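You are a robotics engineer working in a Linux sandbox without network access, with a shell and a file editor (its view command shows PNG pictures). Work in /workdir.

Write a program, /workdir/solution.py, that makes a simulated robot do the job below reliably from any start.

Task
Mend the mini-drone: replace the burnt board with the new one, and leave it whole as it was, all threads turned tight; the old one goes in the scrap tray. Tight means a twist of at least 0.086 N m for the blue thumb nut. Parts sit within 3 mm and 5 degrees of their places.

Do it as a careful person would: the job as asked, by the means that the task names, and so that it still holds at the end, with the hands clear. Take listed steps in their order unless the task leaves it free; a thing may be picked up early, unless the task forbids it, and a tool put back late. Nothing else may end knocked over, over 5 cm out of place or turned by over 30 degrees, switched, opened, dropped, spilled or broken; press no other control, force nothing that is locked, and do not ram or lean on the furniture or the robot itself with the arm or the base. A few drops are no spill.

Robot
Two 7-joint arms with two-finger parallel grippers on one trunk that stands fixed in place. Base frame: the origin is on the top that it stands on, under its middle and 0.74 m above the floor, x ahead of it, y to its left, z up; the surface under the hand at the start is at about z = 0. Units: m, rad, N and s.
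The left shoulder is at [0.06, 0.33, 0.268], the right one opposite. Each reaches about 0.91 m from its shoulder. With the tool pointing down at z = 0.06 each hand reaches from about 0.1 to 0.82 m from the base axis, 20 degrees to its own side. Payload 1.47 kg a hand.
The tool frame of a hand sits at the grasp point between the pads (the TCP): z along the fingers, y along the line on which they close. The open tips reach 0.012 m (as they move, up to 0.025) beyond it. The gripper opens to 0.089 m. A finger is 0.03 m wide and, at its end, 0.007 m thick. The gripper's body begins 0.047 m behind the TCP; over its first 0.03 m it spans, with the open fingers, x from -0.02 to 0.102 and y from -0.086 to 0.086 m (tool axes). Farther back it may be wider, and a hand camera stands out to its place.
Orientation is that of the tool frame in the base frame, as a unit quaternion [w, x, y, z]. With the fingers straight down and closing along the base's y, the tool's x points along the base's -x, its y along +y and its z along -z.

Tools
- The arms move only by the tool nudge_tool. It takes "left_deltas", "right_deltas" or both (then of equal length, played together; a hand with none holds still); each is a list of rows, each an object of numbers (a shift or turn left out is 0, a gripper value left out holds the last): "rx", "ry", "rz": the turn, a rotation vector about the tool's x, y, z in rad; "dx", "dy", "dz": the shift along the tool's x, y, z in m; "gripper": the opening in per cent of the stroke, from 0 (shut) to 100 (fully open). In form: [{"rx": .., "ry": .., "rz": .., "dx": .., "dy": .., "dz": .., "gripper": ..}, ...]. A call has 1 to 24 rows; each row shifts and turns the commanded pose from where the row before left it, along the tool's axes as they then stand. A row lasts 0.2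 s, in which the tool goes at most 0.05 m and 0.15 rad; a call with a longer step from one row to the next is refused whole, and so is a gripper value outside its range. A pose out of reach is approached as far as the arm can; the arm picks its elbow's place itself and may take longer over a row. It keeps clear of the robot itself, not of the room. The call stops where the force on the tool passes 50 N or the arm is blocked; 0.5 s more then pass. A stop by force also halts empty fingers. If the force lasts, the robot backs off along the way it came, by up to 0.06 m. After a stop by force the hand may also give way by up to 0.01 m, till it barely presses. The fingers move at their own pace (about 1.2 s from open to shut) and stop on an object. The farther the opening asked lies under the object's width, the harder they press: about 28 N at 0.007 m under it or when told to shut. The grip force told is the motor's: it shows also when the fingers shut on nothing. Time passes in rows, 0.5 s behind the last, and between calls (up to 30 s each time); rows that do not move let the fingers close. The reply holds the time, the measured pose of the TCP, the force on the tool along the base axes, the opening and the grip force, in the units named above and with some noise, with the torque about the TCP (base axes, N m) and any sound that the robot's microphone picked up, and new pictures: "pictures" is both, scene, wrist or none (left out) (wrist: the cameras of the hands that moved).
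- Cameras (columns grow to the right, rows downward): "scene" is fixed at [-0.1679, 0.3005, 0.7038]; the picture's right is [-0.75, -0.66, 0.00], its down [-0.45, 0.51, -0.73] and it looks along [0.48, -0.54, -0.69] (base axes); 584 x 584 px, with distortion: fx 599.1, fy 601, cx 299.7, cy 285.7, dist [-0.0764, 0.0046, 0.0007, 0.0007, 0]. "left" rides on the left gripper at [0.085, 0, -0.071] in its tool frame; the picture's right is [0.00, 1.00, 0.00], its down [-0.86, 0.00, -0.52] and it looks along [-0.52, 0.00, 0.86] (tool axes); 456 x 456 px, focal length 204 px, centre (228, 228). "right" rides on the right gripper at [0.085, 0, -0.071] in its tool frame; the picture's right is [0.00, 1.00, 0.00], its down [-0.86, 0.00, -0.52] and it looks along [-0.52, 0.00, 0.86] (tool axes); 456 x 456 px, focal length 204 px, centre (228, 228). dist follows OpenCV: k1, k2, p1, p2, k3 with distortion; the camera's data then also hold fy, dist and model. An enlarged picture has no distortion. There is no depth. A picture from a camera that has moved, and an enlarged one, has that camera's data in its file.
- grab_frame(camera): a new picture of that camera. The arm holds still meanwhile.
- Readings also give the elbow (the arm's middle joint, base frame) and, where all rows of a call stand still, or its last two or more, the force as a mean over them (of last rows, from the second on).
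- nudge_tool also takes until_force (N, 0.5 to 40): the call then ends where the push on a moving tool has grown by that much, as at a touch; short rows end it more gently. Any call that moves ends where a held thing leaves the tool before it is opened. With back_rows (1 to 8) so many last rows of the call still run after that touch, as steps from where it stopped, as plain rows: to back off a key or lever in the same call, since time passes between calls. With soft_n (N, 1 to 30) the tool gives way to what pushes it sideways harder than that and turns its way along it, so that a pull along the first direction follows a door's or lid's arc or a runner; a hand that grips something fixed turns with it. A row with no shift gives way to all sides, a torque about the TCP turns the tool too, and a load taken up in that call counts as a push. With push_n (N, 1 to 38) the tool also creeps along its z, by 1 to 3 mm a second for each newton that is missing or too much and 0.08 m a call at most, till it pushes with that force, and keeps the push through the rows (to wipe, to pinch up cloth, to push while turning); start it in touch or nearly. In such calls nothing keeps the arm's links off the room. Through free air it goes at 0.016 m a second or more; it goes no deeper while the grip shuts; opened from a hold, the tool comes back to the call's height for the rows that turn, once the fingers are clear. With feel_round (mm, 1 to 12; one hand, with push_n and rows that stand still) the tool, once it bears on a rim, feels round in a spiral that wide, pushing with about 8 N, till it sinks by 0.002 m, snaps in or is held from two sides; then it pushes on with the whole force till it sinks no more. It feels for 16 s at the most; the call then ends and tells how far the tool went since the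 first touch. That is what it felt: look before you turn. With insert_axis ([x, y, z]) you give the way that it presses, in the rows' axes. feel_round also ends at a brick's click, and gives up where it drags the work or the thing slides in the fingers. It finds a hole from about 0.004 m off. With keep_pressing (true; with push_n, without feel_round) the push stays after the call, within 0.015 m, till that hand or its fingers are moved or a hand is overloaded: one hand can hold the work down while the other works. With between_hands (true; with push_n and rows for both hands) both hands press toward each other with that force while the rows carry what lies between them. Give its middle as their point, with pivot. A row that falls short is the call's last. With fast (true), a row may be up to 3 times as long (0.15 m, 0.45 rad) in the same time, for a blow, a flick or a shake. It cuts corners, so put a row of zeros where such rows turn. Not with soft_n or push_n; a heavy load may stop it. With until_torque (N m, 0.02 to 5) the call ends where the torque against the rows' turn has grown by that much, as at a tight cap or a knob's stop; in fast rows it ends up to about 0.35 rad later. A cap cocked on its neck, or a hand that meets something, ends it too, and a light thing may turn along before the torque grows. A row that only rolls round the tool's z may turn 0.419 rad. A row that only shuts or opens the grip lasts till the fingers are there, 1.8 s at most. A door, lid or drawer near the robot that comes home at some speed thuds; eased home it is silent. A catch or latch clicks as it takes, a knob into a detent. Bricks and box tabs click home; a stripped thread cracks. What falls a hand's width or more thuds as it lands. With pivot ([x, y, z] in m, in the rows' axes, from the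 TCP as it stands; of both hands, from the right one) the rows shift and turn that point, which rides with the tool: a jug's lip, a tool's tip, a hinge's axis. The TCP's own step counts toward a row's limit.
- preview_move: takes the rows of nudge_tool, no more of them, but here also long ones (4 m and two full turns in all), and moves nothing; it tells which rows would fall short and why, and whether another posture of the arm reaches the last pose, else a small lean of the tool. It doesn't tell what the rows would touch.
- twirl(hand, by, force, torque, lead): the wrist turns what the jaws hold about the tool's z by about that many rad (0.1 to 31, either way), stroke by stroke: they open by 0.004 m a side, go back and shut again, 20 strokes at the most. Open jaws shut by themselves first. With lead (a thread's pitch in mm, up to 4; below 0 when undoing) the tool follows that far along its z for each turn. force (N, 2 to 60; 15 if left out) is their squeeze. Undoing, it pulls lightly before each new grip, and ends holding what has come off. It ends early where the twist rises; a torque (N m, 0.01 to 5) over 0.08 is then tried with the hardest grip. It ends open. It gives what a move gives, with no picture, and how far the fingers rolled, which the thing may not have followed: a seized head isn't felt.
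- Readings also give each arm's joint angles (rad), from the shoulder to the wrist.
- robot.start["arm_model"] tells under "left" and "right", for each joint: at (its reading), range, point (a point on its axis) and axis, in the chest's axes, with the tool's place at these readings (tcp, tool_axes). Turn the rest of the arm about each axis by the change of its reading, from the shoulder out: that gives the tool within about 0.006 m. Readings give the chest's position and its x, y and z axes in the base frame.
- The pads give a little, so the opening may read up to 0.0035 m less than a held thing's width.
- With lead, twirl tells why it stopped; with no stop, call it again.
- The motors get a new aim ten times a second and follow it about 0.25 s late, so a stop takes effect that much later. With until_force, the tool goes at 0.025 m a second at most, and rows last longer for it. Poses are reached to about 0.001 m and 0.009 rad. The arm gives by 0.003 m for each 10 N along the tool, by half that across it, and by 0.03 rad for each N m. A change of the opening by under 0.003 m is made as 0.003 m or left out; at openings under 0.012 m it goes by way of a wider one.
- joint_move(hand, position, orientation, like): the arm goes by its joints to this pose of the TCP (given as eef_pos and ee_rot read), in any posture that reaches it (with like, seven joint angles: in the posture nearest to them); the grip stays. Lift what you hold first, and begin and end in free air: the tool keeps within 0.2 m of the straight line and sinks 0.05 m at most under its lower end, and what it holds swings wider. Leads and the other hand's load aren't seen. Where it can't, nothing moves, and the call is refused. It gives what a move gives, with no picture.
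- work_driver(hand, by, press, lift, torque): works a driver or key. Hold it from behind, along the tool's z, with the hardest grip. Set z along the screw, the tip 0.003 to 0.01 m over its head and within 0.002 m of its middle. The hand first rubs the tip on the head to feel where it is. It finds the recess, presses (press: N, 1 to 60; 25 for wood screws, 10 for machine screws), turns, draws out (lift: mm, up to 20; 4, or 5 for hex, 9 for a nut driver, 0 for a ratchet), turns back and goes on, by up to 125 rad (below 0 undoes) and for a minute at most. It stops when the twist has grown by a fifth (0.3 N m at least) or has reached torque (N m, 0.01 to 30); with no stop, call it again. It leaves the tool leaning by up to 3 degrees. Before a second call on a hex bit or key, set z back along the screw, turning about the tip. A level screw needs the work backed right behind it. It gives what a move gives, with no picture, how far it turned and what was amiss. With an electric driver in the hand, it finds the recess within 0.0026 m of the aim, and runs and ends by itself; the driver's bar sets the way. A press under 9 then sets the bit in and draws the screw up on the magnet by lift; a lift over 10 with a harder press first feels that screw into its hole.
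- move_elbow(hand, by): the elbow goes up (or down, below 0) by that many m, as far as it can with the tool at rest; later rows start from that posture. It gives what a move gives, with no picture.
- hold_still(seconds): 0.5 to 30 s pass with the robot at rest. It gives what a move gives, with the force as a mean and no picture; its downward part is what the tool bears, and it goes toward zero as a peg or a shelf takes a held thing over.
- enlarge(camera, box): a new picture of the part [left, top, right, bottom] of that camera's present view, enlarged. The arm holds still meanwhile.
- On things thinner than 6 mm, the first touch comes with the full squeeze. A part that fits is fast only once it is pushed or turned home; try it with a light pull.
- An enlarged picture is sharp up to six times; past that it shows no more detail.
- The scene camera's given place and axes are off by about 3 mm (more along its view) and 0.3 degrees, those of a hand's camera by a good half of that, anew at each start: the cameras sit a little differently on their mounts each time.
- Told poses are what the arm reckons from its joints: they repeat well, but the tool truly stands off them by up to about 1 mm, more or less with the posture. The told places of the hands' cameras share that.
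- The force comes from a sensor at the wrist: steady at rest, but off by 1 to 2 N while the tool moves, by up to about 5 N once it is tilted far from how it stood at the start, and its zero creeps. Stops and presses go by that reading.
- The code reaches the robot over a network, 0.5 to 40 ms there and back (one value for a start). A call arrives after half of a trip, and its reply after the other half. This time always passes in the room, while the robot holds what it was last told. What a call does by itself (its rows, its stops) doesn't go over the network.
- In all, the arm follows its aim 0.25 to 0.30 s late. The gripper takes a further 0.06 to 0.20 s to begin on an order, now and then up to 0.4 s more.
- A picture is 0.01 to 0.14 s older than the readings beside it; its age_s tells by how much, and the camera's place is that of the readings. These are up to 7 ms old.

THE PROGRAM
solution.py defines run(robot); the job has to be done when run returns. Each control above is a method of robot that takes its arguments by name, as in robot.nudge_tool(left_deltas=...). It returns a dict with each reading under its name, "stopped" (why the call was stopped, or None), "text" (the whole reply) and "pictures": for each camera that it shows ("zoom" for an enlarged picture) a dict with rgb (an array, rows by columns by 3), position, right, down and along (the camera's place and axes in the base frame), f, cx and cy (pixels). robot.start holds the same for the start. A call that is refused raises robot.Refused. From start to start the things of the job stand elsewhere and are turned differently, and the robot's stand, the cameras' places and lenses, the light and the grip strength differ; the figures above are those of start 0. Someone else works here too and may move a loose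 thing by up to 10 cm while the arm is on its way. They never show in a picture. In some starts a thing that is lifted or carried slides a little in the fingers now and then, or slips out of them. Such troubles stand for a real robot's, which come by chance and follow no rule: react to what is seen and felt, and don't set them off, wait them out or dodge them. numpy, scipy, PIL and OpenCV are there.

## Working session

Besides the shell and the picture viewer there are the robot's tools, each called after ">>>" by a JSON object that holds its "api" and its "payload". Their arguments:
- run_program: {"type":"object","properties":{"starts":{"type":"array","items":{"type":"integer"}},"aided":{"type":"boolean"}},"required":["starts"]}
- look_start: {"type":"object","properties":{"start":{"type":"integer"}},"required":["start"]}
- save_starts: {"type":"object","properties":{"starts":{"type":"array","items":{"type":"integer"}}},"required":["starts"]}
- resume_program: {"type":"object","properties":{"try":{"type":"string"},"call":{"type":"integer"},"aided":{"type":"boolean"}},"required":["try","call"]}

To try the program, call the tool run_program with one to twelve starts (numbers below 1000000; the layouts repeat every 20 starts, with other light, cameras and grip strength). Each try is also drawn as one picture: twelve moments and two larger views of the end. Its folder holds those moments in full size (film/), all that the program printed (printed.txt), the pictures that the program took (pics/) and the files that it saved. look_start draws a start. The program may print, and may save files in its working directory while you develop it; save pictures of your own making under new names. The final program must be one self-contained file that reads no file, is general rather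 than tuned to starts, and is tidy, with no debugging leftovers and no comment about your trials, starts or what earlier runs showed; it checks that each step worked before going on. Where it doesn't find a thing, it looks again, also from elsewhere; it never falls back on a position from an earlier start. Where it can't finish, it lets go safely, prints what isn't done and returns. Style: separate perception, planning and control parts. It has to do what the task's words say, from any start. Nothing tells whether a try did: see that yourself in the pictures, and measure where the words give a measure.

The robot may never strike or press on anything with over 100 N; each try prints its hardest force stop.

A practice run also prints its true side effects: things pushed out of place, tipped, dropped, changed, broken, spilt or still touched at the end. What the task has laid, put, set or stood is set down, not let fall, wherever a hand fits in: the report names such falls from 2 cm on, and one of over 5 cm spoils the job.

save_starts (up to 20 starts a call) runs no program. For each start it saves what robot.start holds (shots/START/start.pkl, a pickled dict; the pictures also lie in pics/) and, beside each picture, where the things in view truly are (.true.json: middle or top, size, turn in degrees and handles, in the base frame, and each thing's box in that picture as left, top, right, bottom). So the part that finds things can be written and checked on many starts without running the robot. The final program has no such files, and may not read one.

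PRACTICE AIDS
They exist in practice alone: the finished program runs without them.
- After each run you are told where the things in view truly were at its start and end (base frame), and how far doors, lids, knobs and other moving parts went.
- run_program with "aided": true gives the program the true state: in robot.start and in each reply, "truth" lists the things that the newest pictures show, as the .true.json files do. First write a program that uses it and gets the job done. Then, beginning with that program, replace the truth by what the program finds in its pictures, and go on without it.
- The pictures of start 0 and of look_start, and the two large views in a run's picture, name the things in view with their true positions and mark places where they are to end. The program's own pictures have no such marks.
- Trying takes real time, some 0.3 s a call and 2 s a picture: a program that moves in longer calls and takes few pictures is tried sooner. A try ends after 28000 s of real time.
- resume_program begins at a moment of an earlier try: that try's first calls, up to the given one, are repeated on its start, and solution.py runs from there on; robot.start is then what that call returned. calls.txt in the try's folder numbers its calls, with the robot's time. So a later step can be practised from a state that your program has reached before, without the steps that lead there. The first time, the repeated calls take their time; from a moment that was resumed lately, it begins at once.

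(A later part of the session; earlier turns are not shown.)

```bash
cd /workdir; cat dev/wrap.py dev/x1.py dev/x2.py dev/lib.py dev/lg.sh dev/sub.py; cat layouts.txt
```

```text
# ---- dev logging
import time as _time, pickle as _pickle
_LOG=open('log.txt','w',buffering=1); _N=[0]; _TRUTH={}
np.set_printoptions(precision=4,suppress=True,linewidth=200)
def log(*a): print(*a,file=_LOG)
def _p(F): return f"[{F[0,3]*1e3:.1f} {F[1,3]*1e3:.1f} {F[2,3]*1e3:.1f}] y{np.degrees(yaw_of(F)):.1f} t{np.degrees(tilt_of(F)):.1f}"
class _Proxy:
    def __init__(s,r): s.r=r; s.start=r.start; s.Refused=r.Refused
    def __getattr__(s,name):
        f=getattr(s.r,name)
        def call(**kw):
            rep=f(**kw); _N[0]+=1
            rows=kw.get('left_deltas',[]); o={k:v for k,v in kw.items() if k!='left_deltas'}
            if name=='preview_move':
                m=re.search(r'fall short.*',rep['text']); log(_N[0],'preview',len(rows),m.group(0)[:150] if m else 'ok'); return rep
            g=[round(r['gripper']) for r in rows if 'gripper' in r]
            ex=' | '.join(l for l in rep['text'].split('\n') if not l.startswith(('left_','right_','chest','t:','left joints','truth','picture')))[:260]
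            if 'left_eef_pos' in rep:
                log(_N[0],name[:5],len(rows),g or '',o or '',f"t={rep['t']}",rep['left_eef_pos'],'q7',rep['left_joint angles'][6],'w',rep['left_grip_width'],'F',rep.get('left_mean force',rep['left_ft_force']),'T',rep['left_ft_torque'],ex)
            else: log(_N[0],name,o)
            for t in rep.get('truth') or []:
                if 'centre' in t and t['name'] in ('ducted frame','drone canopy','new board','burnt board','blue thumb nut') and rep.get('pictures'): log('      truth',t['name'],t['centre'],t['yaw'],t['tilt'],t['foot_top_z'])
            return rep
        return call
def _trace(owner,name,show):
    f=getattr(owner,name)
    def g(*a,**k):
        r=f(*a,**k); log('   ',name,show(a,r)); return r
    setattr(owner,name,g)
_fit=fit
def fit(views,model,guess,slack=FREE,reach=2.5*MM,with_mount=False):
    F,q=_fit(views,model,guess,slack,reach,with_mount)
    log('    fit',model.name,len(views),'from',_p(guess),'to',_p(F),round(float(q),2),views[0].mount*1e3 if with_mount else ''); return F,q
_trace(Bench,'check_grip',lambda a,r:(round(float(r)*1e3,2),a[0].hand.grip[:3,3]*1e3,np.degrees(np.arcsin(a[0].hand.grip[0,2])).round(1)))
_trace(Bench,'survey',lambda a,r:(_p(a[0].drone),a[0].layout.tray is not None and _p(a[0].layout.tray),a[0].layout.pad is not None and _p(a[0].layout.pad)))
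_trace(Bench,'candidates',lambda a,r:[_p(f) for f in r])
_trace(Bench,'find_tray',lambda a,r:_p(r))
_trace(Bench,'seat_error',lambda a,r:np.array(r)*[1e3,1e3,57.3])
_trace(Repair,'lower',lambda a,r:round(r*1e3,2))
_trace(Hand,'roll_room',lambda a,r:r)
_held=held_as
def held_as(part,tool):
    g=_held(part,tool); log('    held_as',g[:3,3]*1e3,np.degrees(np.arcsin(g[0,2])).round(1)); return g
_print=print
def print(*a,**k):
    _print(*a,**k)
    if 'file' not in k: _print('#####',*a,file=_LOG)
_run=run
def run(robot):
    t=_time.time()
    _run(_Proxy(robot)); print('calls',_N[0],'wall',round(_time.time()-t))

def _tighten(self,nut):
    hand=self.hand; self.close_in(nut)
    back,forth=hand.roll_room(); span=min(forth-back,5.6); turned=0
    hand.play(rolls(back)); fast=nut is self.bench.nuts[1]
    while turned<(50 if fast else 27):
        y0=tool_yaw(hand.pose)
        st=hand.play([jaws(0),{'dz':10*GIVE}]+rolls(span),until_torque=0.05)
        if st:
            for i in range(3): hand.rest()
            break
        turned+=span
        hand.play([{'dz':-10*GIVE+span*THREAD_LEAD},jaws(nut.opening)]+rolls(-span))
    log('TURNED',turned)
    if not fast:
        done=False
        while not done and turned<50:
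            hand.play([jaws(0),{'dz':10*GIVE}]); a=0
            while a<span-0.3:
                hand.play([{'rz':0.3}]); a+=0.3; turned+=0.3
                if abs(hand.twist)>0.035: done=True; break
            if not done: hand.play([{'dz':-10*GIVE+a*THREAD_LEAD},jaws(nut.opening)]+rolls(-a))
        log('TURNED',turned)
    hand.play([{'dz':-10*GIVE},jaws(nut.opening)]); b,f=hand.roll_room(); hand.play(rolls(max(b,-2.5))+SETTLE)
    hand.play([jaws(0),{'dz':20*GIVE}]+SETTLE)
    for i in range(24):
        hand.play([{'rz':0.06},{}]); log('   yaw',round(tool_yaw(hand.pose),3),'twist',round(hand.twist,3))
        if fast and abs(hand.twist)>0.13: break
    hand.play([{'dz':-20*GIVE},jaws(nut.opening)]); hand.shift([0,0,0.04]); self.bench.find_drone(); self.bench.seat_error(nut)
Repair.tighten=_tighten
_uns=Repair.unscrew
def _unscrew(self,nut):
    hand = self.hand
    back, forth = hand.roll_room()
    span, turned = min(forth - back, 5.6), 0.0
    hand.play([jaws(nut.opening)] + rolls(forth))
    while True:
        hand.play([jaws(0), {"dz": 10 * GIVE}] + rolls(-span))
        turned += span
        ease = [{"dz": -10 * GIVE - span * THREAD_LEAD}]
        if turned>25:
            log('PULL',turned); hand.play(ease+[{'dz':-0.002}]+SETTLE); hand.play([{'dz':-0.002}]+SETTLE); ease=[{'dz':0.004}]
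        if turned > 42:
            hand.play(ease)
            return
        hand.play(ease + [jaws(nut.opening)] + rolls(span))
Repair.unscrew=_unscrew

def _tr(hand):
    r=hand.robot.r.grab_frame(camera='scene'); T=[t for t in r['truth'] if 'centre' in t]
    return [(t['name'][:4],t['yaw']) for t in T if t['name'] in('ducted frame','blue thumb nut')]
def _mt(hand,n=3):
    v=[]
    for i in range(n): v.append(hand.twist); hand.play([{}])
    return round(float(np.mean(v)),3)
def _run(robot):
    stow_right_arm(robot); R=Repair(robot); hand=R.hand; R.look_over()
    A,B=R.bench.nuts
    R.close_in(A); hand.play([jaws(0),{'dz':0.0015}]+SETTLE); print('grip',robot.r.hold_still(seconds=0.5)['left_grasp_force'],_tr(hand))
    def step(a,tag):
        hand.play([{'rz':a},{}]); log('EXP',tag,round(np.degrees(tool_yaw(hand.pose)),1),'z',hand.pose[2,3],'Fz',hand.force[2],'tw',_mt(hand),_tr(hand))
    for i in range(8): step(-0.05,'undo')
    hand.play(rolls(-1.0)+[{}]); hand.play(rolls(0.7)+[{}])
    for i in range(16): step(0.08,'do')
    hand.play([{'dz':-0.0015},jaws(A.opening)]); hand.shift([0,0,0.04]); log('EXP',_tr(hand))
    R.close_in(B); log('EXP',_tr(hand))
    for kw in (dict(by=-2.0,force=60,lead=-0.7),dict(by=5.0,force=60,torque=0.12,lead=0.7)):
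        r=hand.note(robot.twirl(hand='left',**kw)); log('EXP twirl',r['stopped'],r['text'][-400:].replace('\n',' | '),_tr(hand))
    hand.play([jaws(0),{'dz':0.0015}]+SETTLE)
    for i in range(8): step(-0.05,'undo')
    hand.play([{'dz':-0.0015},jaws(A.opening)]); hand.shift([0,0,0.04])
import json,glob,sys,pickle,os
for _f in sorted(glob.glob('/workdir/src/*.py')): exec(open(_f).read())
np.set_printoptions(precision=2,suppress=True,linewidth=190)
def pic(run,n):
    ns=[int(l.split()[0]) for l in open(f'/workdir/runs/{run}/log.txt') if re.match(r'\d+ (enlarge|grab_frame)',l)]
    f=sorted((x for x in glob.glob(f'/workdir/runs/{run}/pics/*.png') if '/000_' not in x),key=lambda x:int(os.path.basename(x).split('_')[0]))[-len(ns):][ns.index(n)]; j=json.load(open(f[:-4]+'.json')); j['rgb']=cv2.imread(f)[...,::-1].copy(); return j
def P(F): return f"[{F[0,3]*1e3:.2f} {F[1,3]*1e3:.2f} {F[2,3]*1e3:.2f}] y{np.degrees(yaw_of(F)):.1f} t{np.degrees(tilt_of(F)):.1f}"
def calls(run):
    out={}
    for l in open(f'/workdir/runs/{run}/log.txt'):
        m=re.match(r'(\d+) .*t=([\d.]+) (\[[^\]]*\])',l)
        if m: out[int(m.group(1))]=np.array(eval(m.group(3)))
    return out
def overlay(view,model,F,scale=1):
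    im=cv2.resize(view.rgb.clip(0,255).astype('u1'),None,fx=scale,fy=scale)
    e=find_edges(view,model,F,0.8*MM); ok=e[3]&(abs(edge_misses(view,F,e))<0.25e-3)
    for p,o in zip(view.project(carry(F,e[0])),ok): cv2.circle(im,tuple(((p+.5)*scale).astype(int)),1,(0,255,0) if o else (255,0,0),-1)
    return im
def show(ims,cols=4,name='a'):
    ims=list(ims); h,w=ims[0].shape[:2]; ims=[cv2.resize(i.clip(0,255).astype('u1'),(w,h)) for i in ims]
    while len(ims)%cols and len(ims)>cols: ims.append(np.zeros_like(ims[0]))
    cv2.imwrite(f'/workdir/view/{name}.png',np.vstack([np.hstack(ims[i:i+cols]) for i in range(0,len(ims),cols)])[...,::-1])
#!/bin/sh
# lg.sh run 'from regex' nlines : compact log
grep -v "  truth" /workdir/runs/$1/log.txt | awk "/$2/{f=1} f" | grep -v "^[0-9]* \(preview [0-9]* ok\|enlarge\|grab_frame\)" | sed "s/(left hand): the force on the tool changed by as much.*/TOUCH/; s/{'until_force': \([0-9.]*\)}/uf\1/; s/{'until_torque': \([0-9.]*\)}/ut\1/; s/np.float64//g; s/array//g; s/, / /g; s/nudge //; s/  */ /g" | cut -c1-${4:-175} | head -$3
def sub(f,*pairs):
    f='/workdir/'+f; s=open(f).read()
    for a,b in zip(pairs[::2],pairs[1::2]):
        assert s.count(a)==1,(f,a,s.count(a)); s=s.replace(a,b)
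    open(f,'w').write(s)
def between(f,a,b,new):
    f='/workdir/'+f; s=open(f).read(); i=s.index(a); j=s.index(b,i) if b else len(s)
    open(f,'w').write(s[:i]+new+s[j:])
==  0 [0.4627, -0.0097, 0.3131] [0.3123, -0.341, 0.2608] [0.0, 0.0, 1.0, 0.0] [0.0, 0.0, 1.0, 0.0] [-0.0, 0.0, 0.2679] [-0.1679  0.3005  0.7038] [ 0.4817 -0.5445 -0.6866] 599.1
    blue thumb nut [0.174, -0.119, 0.059] [0.016, 0.016, 0.012] -78.0 0
    blue thumb nut [0.235, -0.106, 0.059] [0.016, 0.016, 0.012] -78.0 0
    burnt board [0.205, -0.113, 0.038] [0.034, 0.034, 0.009] -78.0 0
    cell stand [0.355, 0.245, 0.009] [0.15, 0.1, 0.018] -90.0 0
    drone canopy [0.205, -0.113, 0.043] [0.045, 0.084, 0.02] -78.0 0
    ducted frame [0.204, -0.113, 0.03] [0.19, 0.19, 0.06] -78.0 0
    lithium cell [0.329, 0.193, 0.041] [0.021, 0.021, 0.07] -90.0 180
    lithium cell [0.329, 0.245, 0.041] [0.021, 0.021, 0.07] -90.0 180
    lithium cell [0.381, 0.193, 0.041] [0.021, 0.021, 0.07] -90.0 0
    lithium cell [0.381, 0.245, 0.041] [0.021, 0.021, 0.07] -90.0 0
    lithium cell [0.381, 0.297, 0.041] [0.021, 0.021, 0.07] -90.0 180
    mini-drone leaflet [0.525, -0.149, 0.133] [0.42, 0.193, 0.265] -94.0 0
    new board [0.353, -0.087, 0.005] [0.034, 0.034, 0.009] 112.0 0
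    scrap tray [0.23, -0.3, 0.011] [0.1, 0.1, 0.022] -93.0 0
    spares pad [0.23, 0.06, 0.004] [0.085, 0.085, 0.008] -86.0 0
==  1 [0.3845, -0.0744, 0.3534] [0.325, -0.3943, 0.358] [0.0, -0.001, 1.0, 0.0] [0.0, -0.001, 1.0, 0.0] [0.0, -0.0001, 0.2679] [ 0.0159 -0.0737  0.9555] [ 0.2662 -0.0365 -0.9632] 714.3
    blue thumb nut [0.154, -0.177, 0.059] [0.016, 0.016, 0.012] -92.0 0
    blue thumb nut [0.216, -0.18, 0.059] [0.016, 0.016, 0.012] -92.0 0
    burnt board [0.185, -0.179, 0.038] [0.034, 0.034, 0.009] -92.0 0
    cell stand [0.355, 0.195, 0.009] [0.15, 0.1, 0.018] -90.0 0
    drone canopy [0.185, -0.179, 0.043] [0.045, 0.084, 0.02] -92.0 0
    ducted frame [0.184, -0.179, 0.03] [0.19, 0.19, 0.06] -92.0 0
    lithium cell [0.329, 0.143, 0.041] [0.021, 0.021, 0.07] -90.0 180
    lithium cell [0.329, 0.195, 0.041] [0.021, 0.021, 0.07] -90.0 180
    lithium cell [0.381, 0.143, 0.041] [0.021, 0.021, 0.07] -90.0 0
    lithium cell [0.381, 0.195, 0.041] [0.021, 0.021, 0.07] -90.0 0
    mini-drone leaflet [0.543, -0.163, 0.133] [0.42, 0.193, 0.265] -89.0 0
    new board [0.264, 0.024, 0.01] [0.034, 0.034, 0.009] 142.0 14
    red socket cap [0.243, 0.16, 0.014] [0.022, 0.014, 0.016] -90.0 0
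    scrap tray [0.23, -0.35, 0.011] [0.1, 0.1, 0.022] -93.0 0
    spares pad [0.312, -0.004, 0.004] [0.085, 0.085, 0.008] -108.0 0
==  2 [0.4613, 0.0385, 0.2527] [0.3381, -0.3862, 0.3581] [0.0, -0.001, 1.0, 0.0] [0.0, -0.001, 1.0, 0.001] [0.0, 0.0, 0.2681] [-0.1214  0.2603  0.8054] [ 0.5422 -0.4572 -0.705 ] 735.2
    blue thumb nut [0.322, -0.109, 0.059] [0.016, 0.016, 0.012] -82.0 0
    blue thumb nut [0.384, -0.1, 0.059] [0.016, 0.016, 0.012] -82.0 0
    burnt board [0.353, -0.105, 0.038] [0.034, 0.034, 0.009] -82.0 0
    cell stand [0.355, 0.245, 0.009] [0.15, 0.1, 0.018] -90.0 0
    drone canopy [0.353, -0.105, 0.043] [0.045, 0.084, 0.02] -82.0 0
    ducted frame [0.352, -0.105, 0.03] [0.19, 0.19, 0.06] -82.0 0
    lithium cell [0.329, 0.193, 0.041] [0.021, 0.021, 0.07] -90.0 180
    lithium cell [0.329, 0.245, 0.041] [0.021, 0.021, 0.07] -90.0 180
    lithium cell [0.329, 0.297, 0.041] [0.021, 0.021, 0.07] -90.0 0
    lithium cell [0.381, 0.193, 0.041] [0.021, 0.021, 0.07] -90.0 0
    lithium cell [0.381, 0.245, 0.041] [0.021, 0.021, 0.07] -90.0 0
    lithium cell [0.381, 0.297, 0.041] [0.021, 0.021, 0.07] -90.0 180
    mini-drone leaflet [0.569, -0.115, 0.133] [0.42, 0.193, 0.265] -90.0 0
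    new board [0.176, -0.166, 0.005] [0.034, 0.034, 0.009] 26.0 0
    spares pad [0.23, 0.06, 0.004] [0.085, 0.085, 0.008] -86.0 0
==  3 [0.4616, -0.023, 0.2563] [0.2802, -0.3686, 0.2604] [-0.001, 0.0, 1.0, 0.0] [0.0, -0.001, 1.0, 0.0] [-0.0, -0.0001, 0.2679] [-0.2056  0.3657  0.7188] [ 0.5411 -0.5302 -0.6528] 735.2
    blue thumb nut [0.207, -0.117, 0.059] [0.016, 0.016, 0.012] -91.0 0
    blue thumb nut [0.269, -0.118, 0.059] [0.016, 0.016, 0.012] -91.0 0
    burnt board [0.238, -0.117, 0.038] [0.034, 0.034, 0.009] -91.0 0
    cell stand [0.355, 0.245, 0.009] [0.15, 0.1, 0.018] -90.0 0
    drone canopy [0.238, -0.117, 0.043] [0.045, 0.084, 0.02] -91.0 0
    ducted frame [0.237, -0.117, 0.03] [0.19, 0.19, 0.06] -91.0 0
    lithium cell [0.329, 0.193, 0.041] [0.021, 0.021, 0.07] -90.0 180
    lithium cell [0.329, 0.245, 0.041] [0.021, 0.021, 0.07] -90.0 180
    lithium cell [0.381, 0.193, 0.041] [0.021, 0.021, 0.07] -90.0 0
    lithium cell [0.381, 0.245, 0.041] [0.021, 0.021, 0.07] -90.0 0
    mini-drone leaflet [0.509, -0.219, 0.133] [0.42, 0.193, 0.265] -77.0 0
    scrap tray [0.23, -0.3, 0.011] [0.1, 0.1, 0.022] -93.0 0
    spares pad [0.217, 0.087, 0.004] [0.085, 0.085, 0.008] -102.0 0
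==  4 [0.3842, -0.0762, 0.3114] [0.3797, -0.4255, 0.3326] [0.0, -0.001, 1.0, 0.0] [0.0, 0.0, 1.0, 0.0] [0.0, -0.0, 0.268] [-0.3944  0.446   0.4468] [ 0.5947 -0.7209 -0.3559] 708.1
    blue thumb nut [0.158, -0.147, 0.059] [0.016, 0.016, 0.012] -90.0 0
    blue thumb nut [0.22, -0.147, 0.059] [0.016, 0.016, 0.012] -90.0 0
    burnt board [0.189, -0.147, 0.038] [0.034, 0.034, 0.009] -90.0 0
    cell stand [0.305, 0.195, 0.009] [0.15, 0.1, 0.018] -90.0 0
    drone canopy [0.189, -0.147, 0.043] [0.045, 0.084, 0.02] -90.0 0
    ducted frame [0.188, -0.147, 0.03] [0.19, 0.19, 0.06] -90.0 0
    lithium cell [0.279, 0.143, 0.041] [0.021, 0.021, 0.07] -90.0 180
    lithium cell [0.279, 0.195, 0.041] [0.021, 0.021, 0.07] -90.0 180
    lithium cell [0.331, 0.143, 0.041] [0.021, 0.021, 0.07] -90.0 0
    lithium cell [0.331, 0.195, 0.041] [0.021, 0.021, 0.07] -90.0 0
    mini-drone leaflet [0.461, -0.208, 0.133] [0.42, 0.193, 0.265] -93.0 0
    new board [0.074, 0.039, 0.011] [0.034, 0.034, 0.009] -17.0 19
    red socket cap [0.193, 0.16, 0.014] [0.022, 0.014, 0.016] -90.0 0
    scrap tray [0.18, -0.35, 0.011] [0.1, 0.1, 0.022] -93.0 0
    spares pad [0.121, 0.048, 0.004] [0.085, 0.085, 0.008] -89.0 0
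==  5 [0.462, -0.0305, 0.3127] [0.3533, -0.3831, 0.2647] [0.0, 0.0, 1.0, 0.001] [0.0, 0.0, 1.0, 0.0] [0.0, 0.0001, 0.2678] [-0.1502  0.1535  0.8326] [ 0.4871 -0.3755 -0.7885] 668.1
    blue thumb nut [0.181, -0.158, 0.059] [0.016, 0.016, 0.012] -98.0 0
< truncated lines 237-274 >
... 0.245, 0.041] [0.021, 0.021, 0.07] -90.0 180
    lithium cell [0.431, 0.193, 0.041] [0.021, 0.021, 0.07] -90.0 0
    lithium cell [0.431, 0.245, 0.041] [0.021, 0.021, 0.07] -90.0 0
    mini-drone leaflet [0.568, -0.152, 0.133] [0.42, 0.193, 0.265] -82.0 0
    new board [0.399, 0.062, 0.005] [0.034, 0.034, 0.009] 116.0 0
    red socket cap [0.293, 0.21, 0.014] [0.022, 0.014, 0.016] -90.0 0
    scrap tray [0.28, -0.3, 0.011] [0.1, 0.1, 0.022] -93.0 0
    spares pad [0.28, 0.06, 0.004] [0.085, 0.085, 0.008] -86.0 0
==  8 [0.4618, -0.0356, 0.2288] [0.3596, -0.3948, 0.3142] [0.0, -0.001, 1.0, 0.0] [-0.001, 0.0, 1.0, -0.001] [-0.0, 0.0, 0.2681] [ 0.0686 -0.0256  1.021 ] [ 0.2273 -0.0648 -0.9717] 720.4
    blue thumb nut [0.258, -0.126, 0.059] [0.016, 0.016, 0.012] -93.0 0
    blue thumb nut [0.32, -0.129, 0.059] [0.016, 0.016, 0.012] -93.0 0
    burnt board [0.289, -0.127, 0.038] [0.034, 0.034, 0.009] -93.0 0
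    cell stand [0.355, 0.245, 0.009] [0.15, 0.1, 0.018] -90.0 0
    drone canopy [0.289, -0.127, 0.043] [0.045, 0.084, 0.02] -93.0 0
    ducted frame [0.288, -0.127, 0.03] [0.19, 0.19, 0.06] -93.0 0
    lithium cell [0.329, 0.193, 0.041] [0.021, 0.021, 0.07] -90.0 180
    lithium cell [0.329, 0.245, 0.041] [0.021, 0.021, 0.07] -90.0 180
    lithium cell [0.381, 0.193, 0.041] [0.021, 0.021, 0.07] -90.0 0
    lithium cell [0.381, 0.245, 0.041] [0.021, 0.021, 0.07] -90.0 0
    lithium cell [0.381, 0.297, 0.041] [0.021, 0.021, 0.07] -90.0 180
    mini-drone leaflet [0.564, -0.056, 0.133] [0.42, 0.193, 0.265] -91.0 0
    new board [0.148, 0.02, 0.013] [0.034, 0.034, 0.009] -42.0 0
    scrap tray [0.23, -0.3, 0.011] [0.1, 0.1, 0.022] -93.0 0
    spares pad [0.167, 0.046, 0.004] [0.085, 0.085, 0.008] -93.0 0
==  9 [0.4579, -0.0662, 0.2281] [0.3908, -0.4326, 0.358] [0.0, 0.0, 1.0, 0.0] [0.0, -0.001, 1.0, 0.0] [0.0, -0.0001, 0.268] [0.0254 0.2626 0.8215] [ 0.2186 -0.5941 -0.7741] 595.9
    blue thumb nut [0.177, -0.167, 0.059] [0.016, 0.016, 0.012] -80.0 0
    blue thumb nut [0.238, -0.157, 0.059] [0.016, 0.016, 0.012] -80.0 0
    burnt board [0.208, -0.162, 0.038] [0.034, 0.034, 0.009] -80.0 0
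    cell stand [0.405, 0.195, 0.009] [0.15, 0.1, 0.018] -90.0 0
    drone canopy [0.208, -0.162, 0.043] [0.045, 0.084, 0.02] -80.0 0
    ducted frame [0.207, -0.162, 0.03] [0.19, 0.19, 0.06] -80.0 0
    lithium cell [0.379, 0.143, 0.041] [0.021, 0.021, 0.07] -90.0 180
    lithium cell [0.379, 0.195, 0.041] [0.021, 0.021, 0.07] -90.0 180
    lithium cell [0.431, 0.143, 0.041] [0.021, 0.021, 0.07] -90.0 0
    lithium cell [0.431, 0.195, 0.041] [0.021, 0.021, 0.07] -90.0 0
    mini-drone leaflet [0.531, -0.173, 0.133] [0.42, 0.193, 0.265] -99.0 0
    new board [0.249, -0.001, 0.011] [0.034, 0.034, 0.009] -155.0 22
    red socket cap [0.293, 0.16, 0.014] [0.022, 0.014, 0.016] -90.0 0
    scrap tray [0.28, -0.35, 0.011] [0.1, 0.1, 0.022] -93.0 0
    spares pad [0.29, 0.023, 0.004] [0.085, 0.085, 0.008] -68.0 0
==  10 [0.3877, -0.0537, 0.2976] [0.2835, -0.3655, 0.3553] [0.0, 0.001, 1.0, -0.001] [0.0, -0.001, 1.0, 0.001] [0.0, -0.0001, 0.2678] [-0.3201  0.3743  0.6396] [ 0.5559 -0.6103 -0.5644] 668.6
    blue thumb nut [0.214, -0.128, 0.059] [0.016, 0.016, 0.012] -84.0 0
    blue thumb nut [0.276, -0.121, 0.059] [0.016, 0.016, 0.012] -84.0 0
    burnt board [0.245, -0.125, 0.038] [0.034, 0.034, 0.009] -84.0 0
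    cell stand [0.355, 0.245, 0.009] [0.15, 0.1, 0.018] -90.0 0
    drone canopy [0.245, -0.125, 0.043] [0.045, 0.084, 0.02] -84.0 0
    ducted frame [0.244, -0.125, 0.03] [0.19, 0.19, 0.06] -84.0 0
    lithium cell [0.329, 0.193, 0.041] [0.021, 0.021, 0.07] -90.0 180
    lithium cell [0.329, 0.245, 0.041] [0.021, 0.021, 0.07] -90.0 180
    lithium cell [0.381, 0.193, 0.041] [0.021, 0.021, 0.07] -90.0 0
    lithium cell [0.381, 0.245, 0.041] [0.021, 0.021, 0.07] -90.0 0
    mini-drone leaflet [0.541, -0.186, 0.133] [0.42, 0.193, 0.265] -87.0 0
    new board [0.104, 0.06, 0.005] [0.034, 0.034, 0.009] 97.0 0
    red socket cap [0.243, 0.21, 0.014] [0.022, 0.014, 0.016] -90.0 0
    scrap tray [0.23, -0.3, 0.011] [0.1, 0.1, 0.022] -93.0 0
    spares pad [0.23, 0.06, 0.004] [0.085, 0.085, 0.008] -86.0 0
==  11 [0.5217, 0.0198, 0.27] [0.3734, -0.3823, 0.3189] [0.0, 0.0, 1.0, 0.0] [0.0, 0.002, 1.0, 0.002] [0.0001, 0.0, 0.268] [-0.0583  0.0219  0.9889] [ 0.2961 -0.0636 -0.953 ] 516.2
    blue thumb nut [0.237, -0.111, 0.059] [0.016, 0.016, 0.012] -98.0 0
    blue thumb nut [0.299, -0.12, 0.059] [0.016, 0.016, 0.012] -98.0 0
    burnt board [0.268, -0.115, 0.038] [0.034, 0.034, 0.009] -98.0 0
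    cell stand [0.355, 0.245, 0.009] [0.15, 0.1, 0.018] -90.0 0
    drone canopy [0.268, -0.115, 0.043] [0.045, 0.084, 0.02] -98.0 0
    ducted frame [0.267, -0.115, 0.03] [0.19, 0.19, 0.06] -98.0 0
    lithium cell [0.329, 0.193, 0.041] [0.021, 0.021, 0.07] -90.0 180
    lithium cell [0.329, 0.245, 0.041] [0.021, 0.021, 0.07] -90.0 180
    lithium cell [0.329, 0.297, 0.041] [0.021, 0.021, 0.07] -90.0 0
    lithium cell [0.381, 0.193, 0.041] [0.021, 0.021, 0.07] -90.0 0
    lithium cell [0.381, 0.245, 0.041] [0.021, 0.021, 0.07] -90.0 0
    lithium cell [0.381, 0.297, 0.041] [0.021, 0.021, 0.07] -90.0 180
    mini-drone leaflet [0.55, -0.087, 0.133] [0.42, 0.193, 0.265] -93.0 0
    new board [0.139, 0.111, 0.011] [0.034, 0.034, 0.009] 121.0 19
    scrap tray [0.23, -0.3, 0.011] [0.1, 0.1, 0.022] -93.0 0
==  12 [0.4596, -0.0561, 0.2281] [0.3422, -0.3711, 0.2779] [0.0, -0.001, 1.0, 0.0] [0.0, 0.0, 1.0, 0.0] [0.0001, 0.0001, 0.2681] [ 0.0468 -0.0047  0.9498] [ 0.1819 -0.0385 -0.9826] 657.2
    blue thumb nut [0.199, -0.116, 0.059] [0.016, 0.016, 0.012] -98.0 0
    blue thumb nut [0.261, -0.125, 0.059] [0.016, 0.016, 0.012] -98.0 0
    burnt board [0.23, -0.12, 0.038] [0.034, 0.034, 0.009] -98.0 0
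    cell stand [0.355, 0.245, 0.009] [0.15, 0.1, 0.018] -90.0 0
    drone canopy [0.23, -0.12, 0.043] [0.045, 0.084, 0.02] -98.0 0
    ducted frame [0.229, -0.12, 0.03] [0.19, 0.19, 0.06] -98.0 0
    lithium cell [0.329, 0.193, 0.041] [0.021, 0.021, 0.07] -90.0 180
    lithium cell [0.329, 0.245, 0.041] [0.021, 0.021, 0.07] -90.0 180
    lithium cell [0.381, 0.193, 0.041] [0.021, 0.021, 0.07] -90.0 0
    lithium cell [0.381, 0.245, 0.041] [0.021, 0.021, 0.07] -90.0 0
    mini-drone leaflet [0.501, -0.173, 0.133] [0.42, 0.193, 0.265] -104.0 0
    new board [0.223, 0.056, 0.013] [0.034, 0.034, 0.009] -39.0 0
    red socket cap [0.243, 0.21, 0.014] [0.022, 0.014, 0.016] -90.0 0
    scrap tray [0.23, -0.3, 0.011] [0.1, 0.1, 0.022] -93.0 0
    spares pad [0.185, 0.088, 0.004] [0.085, 0.085, 0.008] -93.0 0
==  13 [0.4628, -0.0164, 0.3377] [0.2938, -0.3574, 0.2835] [0.0, -0.001, 1.0, 0.0] [0.0, 0.0, 1.0, 0.0] [-0.0001, 0.0001, 0.268] [-0.1506  0.2442  0.794 ] [ 0.4895 -0.3699 -0.7897] 702.3
    blue thumb nut [0.16, -0.126, 0.059] [0.016, 0.016, 0.012] -78.0 0
    blue thumb nut [0.221, -0.113, 0.059] [0.016, 0.016, 0.012] -78.0 0
    burnt board [0.191, -0.119, 0.038] [0.034, 0.034, 0.009] -78.0 0
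    cell stand [0.355, 0.245, 0.009] [0.15, 0.1, 0.018] -90.0 0
    drone canopy [0.191, -0.119, 0.043] [0.045, 0.084, 0.02] -78.0 0
    ducted frame [0.19, -0.119, 0.03] [0.19, 0.19, 0.06] -78.0 0
    lithium cell [0.329, 0.193, 0.041] [0.021, 0.021, 0.07] -90.0 180
    lithium cell [0.329, 0.245, 0.041] [0.021, 0.021, 0.07] -90.0 180
    lithium cell [0.381, 0.193, 0.041] [0.021, 0.021, 0.07] -90.0 0
    lithium cell [0.381, 0.245, 0.041] [0.021, 0.021, 0.07] -90.0 0
    lithium cell [0.381, 0.297, 0.041] [0.021, 0.021, 0.07] -90.0 180
    mini-drone leaflet [0.459, -0.155, 0.133] [0.42, 0.193, 0.265] -88.0 0
    new board [0.272, 0.136, 0.013] [0.034, 0.034, 0.009] 5.0 0
    scrap tray [0.23, -0.3, 0.011] [0.1, 0.1, 0.022] -93.0 0
    spares pad [0.264, 0.091, 0.004] [0.085, 0.085, 0.008] -71.0 0
==  14 [0.4626, -0.0162, 0.3444] [0.3911, -0.3709, 0.2638] [0.0, 0.0, 1.0, 0.0] [-0.001, 0.001, 1.0, 0.001] [0.0, 0.0, 0.268] [-0.1907  0.1826  0.753 ] [ 0.5941 -0.3912 -0.7028] 708.2
    blue thumb nut [0.26, -0.127, 0.059] [0.016, 0.016, 0.012] -90.0 0
    blue thumb nut [0.322, -0.127, 0.059] [0.016, 0.016, 0.012] -90.0 0
    burnt board [0.291, -0.127, 0.038] [0.034, 0.034, 0.009] -90.0 0
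    cell stand [0.355, 0.245, 0.009] [0.15, 0.1, 0.018] -90.0 0
    drone canopy [0.291, -0.127, 0.043] [0.045, 0.084, 0.02] -90.0 0
    ducted frame [0.29, -0.127, 0.03] [0.19, 0.19, 0.06] -90.0 0
    lithium cell [0.329, 0.193, 0.041] [0.021, 0.021, 0.07] -90.0 180
    lithium cell [0.329, 0.245, 0.041] [0.021, 0.021, 0.07] -90.0 180
    lithium cell [0.381, 0.193, 0.041] [0.021, 0.021, 0.07] -90.0 0
    lithium cell [0.381, 0.245, 0.041] [0.021, 0.021, 0.07] -90.0 0
    lithium cell [0.381, 0.297, 0.041] [0.021, 0.021, 0.07] -90.0 180
    mini-drone leaflet [0.538, -0.121, 0.133] [0.42, 0.193, 0.265] -82.0 0
    new board [0.352, 0.073, 0.005] [0.034, 0.034, 0.009] -121.0 0
    scrap tray [0.23, -0.3, 0.011] [0.1, 0.1, 0.022] -93.0 0
    spares pad [0.23, 0.06, 0.004] [0.085, 0.085, 0.008] -86.0 0
==  15 [0.3872, -0.0563, 0.3289] [0.2823, -0.3666, 0.2719] [0.0, 0.001, 1.0, 0.0] [0.0, -0.001, 1.0, -0.001] [0.0, 0.0002, 0.268] [ 0.0453 -0.184   0.994 ] [ 0.302  -0.0179 -0.9531] 735.2
    blue thumb nut [0.181, -0.158, 0.059] [0.016, 0.016, 0.012] -88.0 0
    blue thumb nut [0.243, -0.155, 0.059] [0.016, 0.016, 0.012] -88.0 0
    burnt board [0.212, -0.156, 0.038] [0.034, 0.034, 0.009] -88.0 0
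    cell stand [0.405, 0.195, 0.009] [0.15, 0.1, 0.018] -90.0 0
    drone canopy [0.212, -0.156, 0.043] [0.045, 0.084, 0.02] -88.0 0
    ducted frame [0.211, -0.156, 0.03] [0.19, 0.19, 0.06] -88.0 0
    lithium cell [0.379, 0.143, 0.041] [0.021, 0.021, 0.07] -90.0 180
    lithium cell [0.379, 0.195, 0.041] [0.021, 0.021, 0.07] -90.0 180
    lithium cell [0.431, 0.143, 0.041] [0.021, 0.021, 0.07] -90.0 0
    lithium cell [0.431, 0.195, 0.041] [0.021, 0.021, 0.07] -90.0 0
    mini-drone leaflet [0.611, -0.158, 0.133] [0.42, 0.193, 0.265] -90.0 0
    new board [0.398, -0.119, 0.005] [0.034, 0.034, 0.009] 22.0 0
    red socket cap [0.293, 0.16, 0.014] [0.022, 0.014, 0.016] -90.0 0
    scrap tray [0.28, -0.35, 0.011] [0.1, 0.1, 0.022] -93.0 0
    spares pad [0.28, 0.01, 0.004] [0.085, 0.085, 0.008] -86.0 0
==  16 [0.4627, 0.0025, 0.3293] [0.3562, -0.3977, 0.3344] [0.0, -0.001, 1.0, 0.0] [0.0, 0.0, 1.0, 0.0] [0.0, -0.0, 0.2679] [-0.0078  0.2702  0.7988] [ 0.3437 -0.5597 -0.7541] 556.5
    blue thumb nut [0.211, -0.12, 0.059] [0.016, 0.016, 0.012] -86.0 0
    blue thumb nut [0.273, -0.116, 0.059] [0.016, 0.016, 0.012] -86.0 0
    burnt board [0.242, -0.118, 0.038] [0.034, 0.034, 0.009] -86.0 0
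    cell stand [0.355, 0.245, 0.009] [0.15, 0.1, 0.018] -90.0 0
    drone canopy [0.242, -0.118, 0.043] [0.045, 0.084, 0.02] -86.0 0
    ducted frame [0.241, -0.118, 0.03] [0.19, 0.19, 0.06] -86.0 0
    lithium cell [0.329, 0.193, 0.041] [0.021, 0.021, 0.07] -90.0 180
    lithium cell [0.329, 0.245, 0.041] [0.021, 0.021, 0.07] -90.0 180
    lithium cell [0.381, 0.193, 0.041] [0.021, 0.021, 0.07] -90.0 0
    lithium cell [0.381, 0.245, 0.041] [0.021, 0.021, 0.07] -90.0 0
    lithium cell [0.381, 0.297, 0.041] [0.021, 0.021, 0.07] -90.0 180
    mini-drone leaflet [0.527, -0.13, 0.133] [0.42, 0.193, 0.265] -89.0 0
    new board [0.378, -0.039, 0.005] [0.034, 0.034, 0.009] -99.0 0
    scrap tray [0.23, -0.3, 0.011] [0.1, 0.1, 0.022] -93.0 0
    spares pad [0.23, 0.06, 0.004] [0.085, 0.085, 0.008] -86.0 0
==  17 [0.386, -0.066, 0.3363] [0.2546, -0.386, 0.2794] [-0.001, -0.002, 1.0, -0.001] [-0.001, -0.001, 1.0, 0.0] [-0.0001, 0.0, 0.2679] [-0.0918  0.2374  0.8587] [ 0.3301 -0.3854 -0.8617] 598.3
    blue thumb nut [0.159, -0.129, 0.059] [0.016, 0.016, 0.012] -86.0 0
    blue thumb nut [0.221, -0.125, 0.059] [0.016, 0.016, 0.012] -86.0 0
    burnt board [0.19, -0.127, 0.038] [0.034, 0.034, 0.009] -86.0 0
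    drone canopy [0.19, -0.127, 0.043] [0.045, 0.084, 0.02] -86.0 0
    ducted frame [0.189, -0.127, 0.03] [0.19, 0.19, 0.06] -86.0 0
    lithium cell [0.379, 0.193, 0.041] [0.021, 0.021, 0.07] -90.0 180
    lithium cell [0.379, 0.245, 0.041] [0.021, 0.021, 0.07] -90.0 180
    lithium cell [0.431, 0.193, 0.041] [0.021, 0.021, 0.07] -90.0 0
    lithium cell [0.431, 0.245, 0.041] [0.021, 0.021, 0.07] -90.0 0
    mini-drone leaflet [0.582, -0.128, 0.133] [0.42, 0.193, 0.265] -93.0 0
    new board [0.161, 0.077, 0.005] [0.034, 0.034, 0.009] -124.0 0
    red socket cap [0.293, 0.21, 0.014] [0.022, 0.014, 0.016] -90.0 0
    scrap tray [0.28, -0.3, 0.011] [0.1, 0.1, 0.022] -93.0 0
    spares pad [0.28, 0.06, 0.004] [0.085, 0.085, 0.008] -86.0 0
==  18 [0.4626, -0.0142, 0.3397] [0.3013, -0.3514, 0.2496] [-0.001, -0.002, 1.0, 0.0] [0.0, -0.001, 1.0, -0.001] [0.0001, -0.0001, 0.268] [-0.176   0.3163  0.7722] [ 0.4797 -0.4747 -0.7379] 652.0
    blue thumb nut [0.251, -0.115, 0.059] [0.016, 0.016, 0.012] -97.0 0
    blue thumb nut [0.312, -0.123, 0.059] [0.016, 0.016, 0.012] -97.0 0
    burnt board [0.282, -0.119, 0.038] [0.034, 0.034, 0.009] -97.0 0
    cell stand [0.355, 0.245, 0.009] [0.15, 0.1, 0.018] -90.0 0
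    drone canopy [0.282, -0.119, 0.043] [0.045, 0.084, 0.02] -97.0 0
    ducted frame [0.281, -0.118, 0.03] [0.19, 0.19, 0.06] -97.0 0
    lithium cell [0.329, 0.193, 0.041] [0.021, 0.021, 0.07] -90.0 180
    lithium cell [0.329, 0.245, 0.041] [0.021, 0.021, 0.07] -90.0 180
    lithium cell [0.381, 0.193, 0.041] [0.021, 0.021, 0.07] -90.0 0
    lithium cell [0.381, 0.245, 0.041] [0.021, 0.021, 0.07] -90.0 0
    lithium cell [0.381, 0.297, 0.041] [0.021, 0.021, 0.07] -90.0 180
    mini-drone leaflet [0.525, -0.055, 0.133] [0.42, 0.193, 0.265] -90.0 0
    new board [0.133, -0.002, 0.005] [0.034, 0.034, 0.009] -102.0 0
    scrap tray [0.23, -0.3, 0.011] [0.1, 0.1, 0.022] -93.0 0
    spares pad [0.23, 0.06, 0.004] [0.085, 0.085, 0.008] -86.0 0
==  19 [0.5122, 0.0242, 0.3269] [0.3343, -0.4, 0.2974] [0.0, 0.0, 1.0, 0.0] [0.0, 0.0, 1.0, 0.0] [0.0, -0.0001, 0.2681] [-0.0441 -0.0175  0.9262] [ 0.3847 -0.0837 -0.9192] 735.2
    blue thumb nut [0.296, -0.124, 0.059] [0.016, 0.016, 0.012] -92.0 0
    blue thumb nut [0.358, -0.126, 0.059] [0.016, 0.016, 0.012] -92.0 0
    burnt board [0.327, -0.125, 0.038] [0.034, 0.034, 0.009] -92.0 0
    cell stand [0.355, 0.245, 0.009] [0.15, 0.1, 0.018] -90.0 0
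    drone canopy [0.327, -0.125, 0.043] [0.045, 0.084, 0.02] -92.0 0
    ducted frame [0.326, -0.125, 0.03] [0.19, 0.19, 0.06] -92.0 0
    lithium cell [0.329, 0.193, 0.041] [0.021, 0.021, 0.07] -90.0 180
    lithium cell [0.329, 0.245, 0.041] [0.021, 0.021, 0.07] -90.0 180
    lithium cell [0.381, 0.193, 0.041] [0.021, 0.021, 0.07] -90.0 0
    lithium cell [0.381, 0.245, 0.041] [0.021, 0.021, 0.07] -90.0 0
    lithium cell [0.381, 0.297, 0.041] [0.021, 0.021, 0.07] -90.0 180
    mini-drone leaflet [0.569, -0.115, 0.133] [0.42, 0.193, 0.265] -90.0 0
    new board [0.315, 0.03, 0.005] [0.034, 0.034, 0.009] -29.0 0
    scrap tray [0.23, -0.3, 0.011] [0.1, 0.1, 0.022] -93.0 0
    spares pad [0.23, 0.06, 0.004] [0.085, 0.085, 0.008] -86.0 0
```

```bash
cd /workdir; ls runs/012_start2 runs/011_start5; cat runs/012_start2/calls.txt | head -80; tail -30 runs/012_start2/printed.txt
```

```text
runs/011_start5:
calls.txt
film
film.png
log.txt
pics
printed.txt
solution.py

runs/012_start2:
calls.txt
film
film.png
log.txt
pics
printed.txt
solution.py
1 3.6 s joint_move
2 4.6 s hold_still
3 4.6 s grab_frame
4 8.4 s nudge_tool
5 8.4 s grab_frame
6 12.2 s nudge_tool
7 12.2 s grab_frame
8 14.5 s preview_move
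9 17.5 s nudge_tool
10 17.5 s enlarge
11 19.5 s nudge_tool
12 19.5 s enlarge
13 22.1 s nudge_tool
14 22.1 s enlarge
15 26.0 s nudge_tool
16 26.0 s enlarge
17 30.0 s nudge_tool
18 30.0 s enlarge
19 30.2 s preview_move
20 32.4 s nudge_tool
21 32.4 s enlarge
22 34.3 s nudge_tool
23 34.3 s enlarge
24 34.4 s preview_move
25 36.2 s nudge_tool
26 40.1 s nudge_tool
27 40.1 s enlarge
28 42.1 s nudge_tool
29 43.7 s nudge_tool
30 45.2 s nudge_tool
31 47.8 s nudge_tool
32 50.1 s nudge_tool
33 51.1 s hold_still
34 51.1 s grab_frame
35 52.1 s nudge_tool
36 52.8 s nudge_tool
37 53.6 s nudge_tool
38 54.3 s nudge_tool
39 54.4 s grab_frame
40 55.3 s nudge_tool
41 56.1 s nudge_tool
42 56.8 s nudge_tool
43 57.6 s nudge_tool
44 57.6 s grab_frame
45 58.5 s nudge_tool
46 59.3 s nudge_tool
47 60.0 s nudge_tool
48 60.8 s nudge_tool
49 60.8 s grab_frame
50 61.8 s nudge_tool
51 62.5 s nudge_tool
52 63.2 s nudge_tool
53 64.0 s nudge_tool
54 64.0 s grab_frame
55 65.0 s nudge_tool
56 65.7 s nudge_tool
57 66.5 s nudge_tool
58 67.2 s nudge_tool
59 67.2 s grab_frame
60 68.2 s nudge_tool
61 68.9 s nudge_tool
62 69.7 s nudge_tool
63 70.5 s nudge_tool
64 70.5 s grab_frame
65 71.4 s nudge_tool
66 72.2 s nudge_tool
67 72.9 s nudge_tool
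68 73.7 s nudge_tool
69 73.7 s grab_frame
70 74.6 s nudge_tool
71 75.4 s nudge_tool
72 76.1 s nudge_tool
73 76.9 s nudge_tool
74 76.9 s grab_frame
75 78.2 s nudge_tool
76 79.4 s nudge_tool
77 80.4 s nudge_tool
78 81.1 s nudge_tool
79 81.9 s nudge_tool
80 82.6 s nudge_tool
grip 27.9 [('duct', -83.0), ('blue', -83.0), ('blue', -83.0)]
calls 181 wall 815
```

```bash
cd /workdir; for r in 012_start2 012_start5; do echo == $r; grep "^EXP" runs/$r/log.txt | sed "s/np.float64//g; s/'duct', //; s/'blue', //g" | cut -c1-420; done
```

```text
== 012_start2
EXP undo 129.4 z 0.0794 Fz 2.7 tw 0.013 [(-83.0), (-80.0), (-83.0)]
EXP undo 132.5 z 0.0794 Fz 2.8 tw 0.01 [(-83.0), (-77.0), (-83.0)]
EXP undo 135.6 z 0.0794 Fz 2.5 tw 0.024 [(-83.0), (-74.0), (-83.0)]
EXP undo 138.3 z 0.0794 Fz 2.7 tw 0.014 [(-83.0), (-71.0), (-83.0)]
EXP undo 141.1 z 0.0794 Fz 2.9 tw 0.007 [(-83.0), (-68.0), (-83.0)]
EXP undo 143.8 z 0.0794 Fz 3.2 tw 0.01 [(-83.0), (-66.0), (-83.0)]
EXP undo 146.8 z 0.0794 Fz 3.2 tw 0.013 [(-83.0), (-63.0), (-83.0)]
EXP undo 150.0 z 0.0794 Fz 3.3 tw 0.013 [(-83.0), (-60.0), (-83.0)]
EXP do 162.8 z 0.0794 Fz 3.5 tw -0.017 [(-82.0), (-47.0), (-82.0)]
EXP do 158.1 z 0.0794 Fz 3.3 tw -0.01 [(-82.0), (-51.0), (-82.0)]
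EXP do 153.4 z 0.0794 Fz 3.5 tw -0.013 [(-82.0), (-56.0), (-82.0)]
EXP do 148.7 z 0.0794 Fz 3.5 tw -0.01 [(-82.0), (-61.0), (-82.0)]
EXP do 144.1 z 0.0793 Fz 3.3 tw -0.02 [(-82.0), (-65.0), (-82.0)]
EXP do 139.5 z 0.0793 Fz 2.8 tw -0.023 [(-82.0), (-70.0), (-82.0)]
EXP do 135.1 z 0.0793 Fz 3.0 tw -0.024 [(-82.0), (-74.0), (-82.0)]
EXP do 130.7 z 0.0793 Fz 3.1 tw -0.02 [(-82.0), (-79.0), (-82.0)]
EXP do 126.3 z 0.0793 Fz 3.2 tw -0.027 [(-82.0), (-83.0), (-82.0)]
EXP do 121.4 z 0.0793 Fz 3.0 tw -0.03 [(-82.0), (-88.0), (-82.0)]
EXP do 116.8 z 0.0792 Fz 3.6 tw -0.034 [(-82.0), (-92.0), (-82.0)]
EXP do 112.2 z 0.0792 Fz 3.3 tw -0.04 [(-82.0), (-97.0), (-82.0)]
EXP do 107.6 z 0.0792 Fz 3.2 tw -0.05 [(-82.0), (-102.0), (-82.0)]
EXP do 103.3 z 0.0792 Fz 2.9 tw -0.054 [(-83.0), (-106.0), (-82.0)]
EXP do 98.4 z 0.0792 Fz 2.8 tw -0.05 [(-83.0), (-106.0), (-82.0)]
EXP do 94.0 z 0.0789 Fz 3.0 tw -0.043 [(-83.0), (-106.0), (-83.0)]
EXP [(-83.0), (-107.0), (-83.0)]
EXP [(-83.0), (-107.0), (-83.0)]
EXP twirl None ht_ft_force: [-0.3, -0.4, -0.6] | right_mean force: [-0.24, -0.27, -0.57] | right_ft_torque: [0.06, -0.02, -0.01] | right_grip_width: 0.0888 | right_grasp_force: 0.0 | right_joint angles: [-0.009, -0.7, 0.003, 1.299, 0.002, 1.204, 0.003] | right_elbow: [-0.0889, -0.3289, 0.5259] | chest position: [0.0, 0.0, 0.2681] | chest axes: [[1.0, 0.0, 0.0], [0.0, 1.0, 0.0], [0.0, 0.0, 1.0]] | fingers rolled: -2.0
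EXP twirl the twist at the wrist rose to the torque asked for -0.2, -0.54] | right_ft_torque: [0.05, 0.01, -0.03] | right_grip_width: 0.0888 | right_grasp_force: 0.1 | right_joint angles: [-0.009, -0.7, 0.003, 1.299, 0.002, 1.204, 0.003] | right_elbow: [-0.0889, -0.3289, 0.5259] | chest position: [0.0, 0.0, 0.2681] | chest axes: [[1.0, 0.0, 0.0], [0.0, 1.0, 0.0], [0.0, 0.0, 1.0]] | fingers rolled: 4.259 | strokes: 5 
EXP undo 69.9 z 0.0785 Fz 2.5 tw 0.07 [(158.0), (135.0), (120.0)]
EXP undo 72.8 z 0.0785 Fz 3.3 tw 0.04 [(161.0), (137.0), (122.0)]
EXP undo 75.5 z 0.0782 Fz 2.8 tw 0.107 [(163.0), (139.0), (124.0)]
EXP undo 78.6 z 0.0782 Fz 2.7 tw 0.053 [(165.0), (141.0), (127.0)]
EXP undo 81.2 z 0.0782 Fz 2.4 tw 0.047 [(167.0), (143.0), (129.0)]
EXP undo 84.5 z 0.0782 Fz 3.4 tw 0.05 [(170.0), (146.0), (131.0)]
EXP undo 86.9 z 0.0783 Fz 3.6 tw 0.07 [(171.0), (148.0), (133.0)]
EXP undo 90.2 z 0.0783 Fz 3.7 tw 0.07 [(174.0), (150.0), (136.0)]
== 012_start5
EXP undo 115.4 z 0.0797 Fz 3.6 tw 0.013 [(-97.0), (-94.0), (-97.0)]
EXP undo 118.2 z 0.0797 Fz 3.8 tw 0.02 [(-97.0), (-92.0), (-97.0)]
EXP undo 120.8 z 0.0797 Fz 3.9 tw 0.013 [(-97.0), (-89.0), (-97.0)]
EXP undo 124.1 z 0.0797 Fz 4.0 tw 0.01 [(-97.0), (-86.0), (-97.0)]
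EXP undo 126.8 z 0.0797 Fz 3.7 tw 0.01 [(-97.0), (-84.0), (-97.0)]
EXP undo 129.4 z 0.0799 Fz 3.7 tw 0.01 [(-97.0), (-81.0), (-97.0)]
EXP undo 132.5 z 0.0799 Fz 4.2 tw 0.013 [(-97.0), (-78.0), (-97.0)]
EXP undo 135.5 z 0.0799 Fz 4.3 tw 0.01 [(-97.0), (-75.0), (-97.0)]
EXP do 148.0 z 0.0799 Fz 5.1 tw -0.007 [(-98.0), (-62.0), (-98.0)]
EXP do 143.6 z 0.0799 Fz 5.2 tw -0.01 [(-98.0), (-67.0), (-98.0)]
EXP do 138.9 z 0.0799 Fz 5.3 tw -0.0 [(-98.0), (-71.0), (-98.0)]
EXP do 134.5 z 0.0799 Fz 4.9 tw -0.007 [(-98.0), (-76.0), (-98.0)]
EXP do 129.7 z 0.0798 Fz 5.2 tw -0.013 [(-98.0), (-81.0), (-98.0)]
EXP do 125.4 z 0.0798 Fz 4.1 tw -0.02 [(-98.0), (-85.0), (-98.0)]
EXP do 120.5 z 0.0798 Fz 4.0 tw -0.017 [(-98.0), (-90.0), (-98.0)]
EXP do 116.1 z 0.0798 Fz 4.0 tw -0.003 [(-98.0), (-94.0), (-98.0)]
EXP do 111.5 z 0.0798 Fz 4.1 tw -0.02 [(-98.0), (-99.0), (-98.0)]
EXP do 107.0 z 0.0798 Fz 4.2 tw -0.02 [(-98.0), (-103.0), (-98.0)]
EXP do 102.5 z 0.0797 Fz 4.4 tw -0.037 [(-98.0), (-108.0), (-98.0)]
EXP do 98.1 z 0.0797 Fz 4.1 tw -0.047 [(-98.0), (-112.0), (-98.0)]
EXP do 93.2 z 0.0797 Fz 2.5 tw -0.013 [(-98.0), (-116.0), (-98.0)]
EXP do 88.7 z 0.0796 Fz 3.3 tw -0.05 [(-99.0), (-120.0), (-98.0)]
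EXP do 84.2 z 0.0796 Fz 3.2 tw -0.05 [(-99.0), (-122.0), (-98.0)]
EXP do 79.4 z 0.0795 Fz 3.4 tw -0.04 [(-99.0), (-122.0), (-98.0)]
EXP [(-99.0), (-122.0), (-99.0)]
EXP [(-99.0), (-122.0), (-99.0)]
EXP twirl None _ft_force: [0.1, 0.4, -0.4] | right_mean force: [0.24, 0.45, -0.48] | right_ft_torque: [-0.04, -0.05, -0.04] | right_grip_width: 0.0888 | right_grasp_force: 0.1 | right_joint angles: [-0.026, -0.702, 0.002, 1.302, 0.023, 1.201, -0.014] | right_elbow: [-0.089, -0.3259, 0.5261] | chest position: [0.0, 0.0001, 0.2678] | chest axes: [[1.0, 0.0, 0.0], [0.0, 1.0, 0.0], [0.0, 0.0, 1.0]] | fingers rolled: -2.0
EXP twirl None ht_ft_force: [0.3, 0.6, -0.4] | right_mean force: [0.3, 0.48, -0.44] | right_ft_torque: [-0.05, -0.03, -0.06] | right_grip_width: 0.0888 | right_grasp_force: 0.1 | right_joint angles: [-0.026, -0.702, 0.002, 1.302, 0.023, 1.201, -0.014] | right_elbow: [-0.089, -0.3259, 0.5261] | chest position: [0.0, 0.0001, 0.2678] | chest axes: [[1.0, 0.0, 0.0], [0.0, 1.0, 0.0], [0.0, 0.0, 1.0]] | fingers rolled: 4.9
EXP undo -48.8 z 0.0813 Fz 4.5 tw 0.023 [(104.0), (81.0), (90.0)]
EXP undo -46.1 z 0.081 Fz 4.5 tw 0.017 [(105.0), (81.0), (92.0)]
EXP undo -43.2 z 0.081 Fz 4.3 tw 0.02 [(105.0), (81.0), (95.0)]
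EXP undo -40.2 z 0.081 Fz 4.1 tw 0.013 [(105.0), (81.0), (97.0)]
EXP undo -37.6 z 0.081 Fz 4.0 tw 0.02 [(105.0), (81.0), (100.0)]
EXP undo -34.6 z 0.081 Fz 3.9 tw 0.01 [(105.0), (81.0), (103.0)]
EXP undo -31.9 z 0.081 Fz 4.1 tw 0.017 [(105.0), (81.0), (105.0)]
EXP undo -29.0 z 0.081 Fz 4.3 tw 0.01 [(105.0), (81.0), (108.0)]
```

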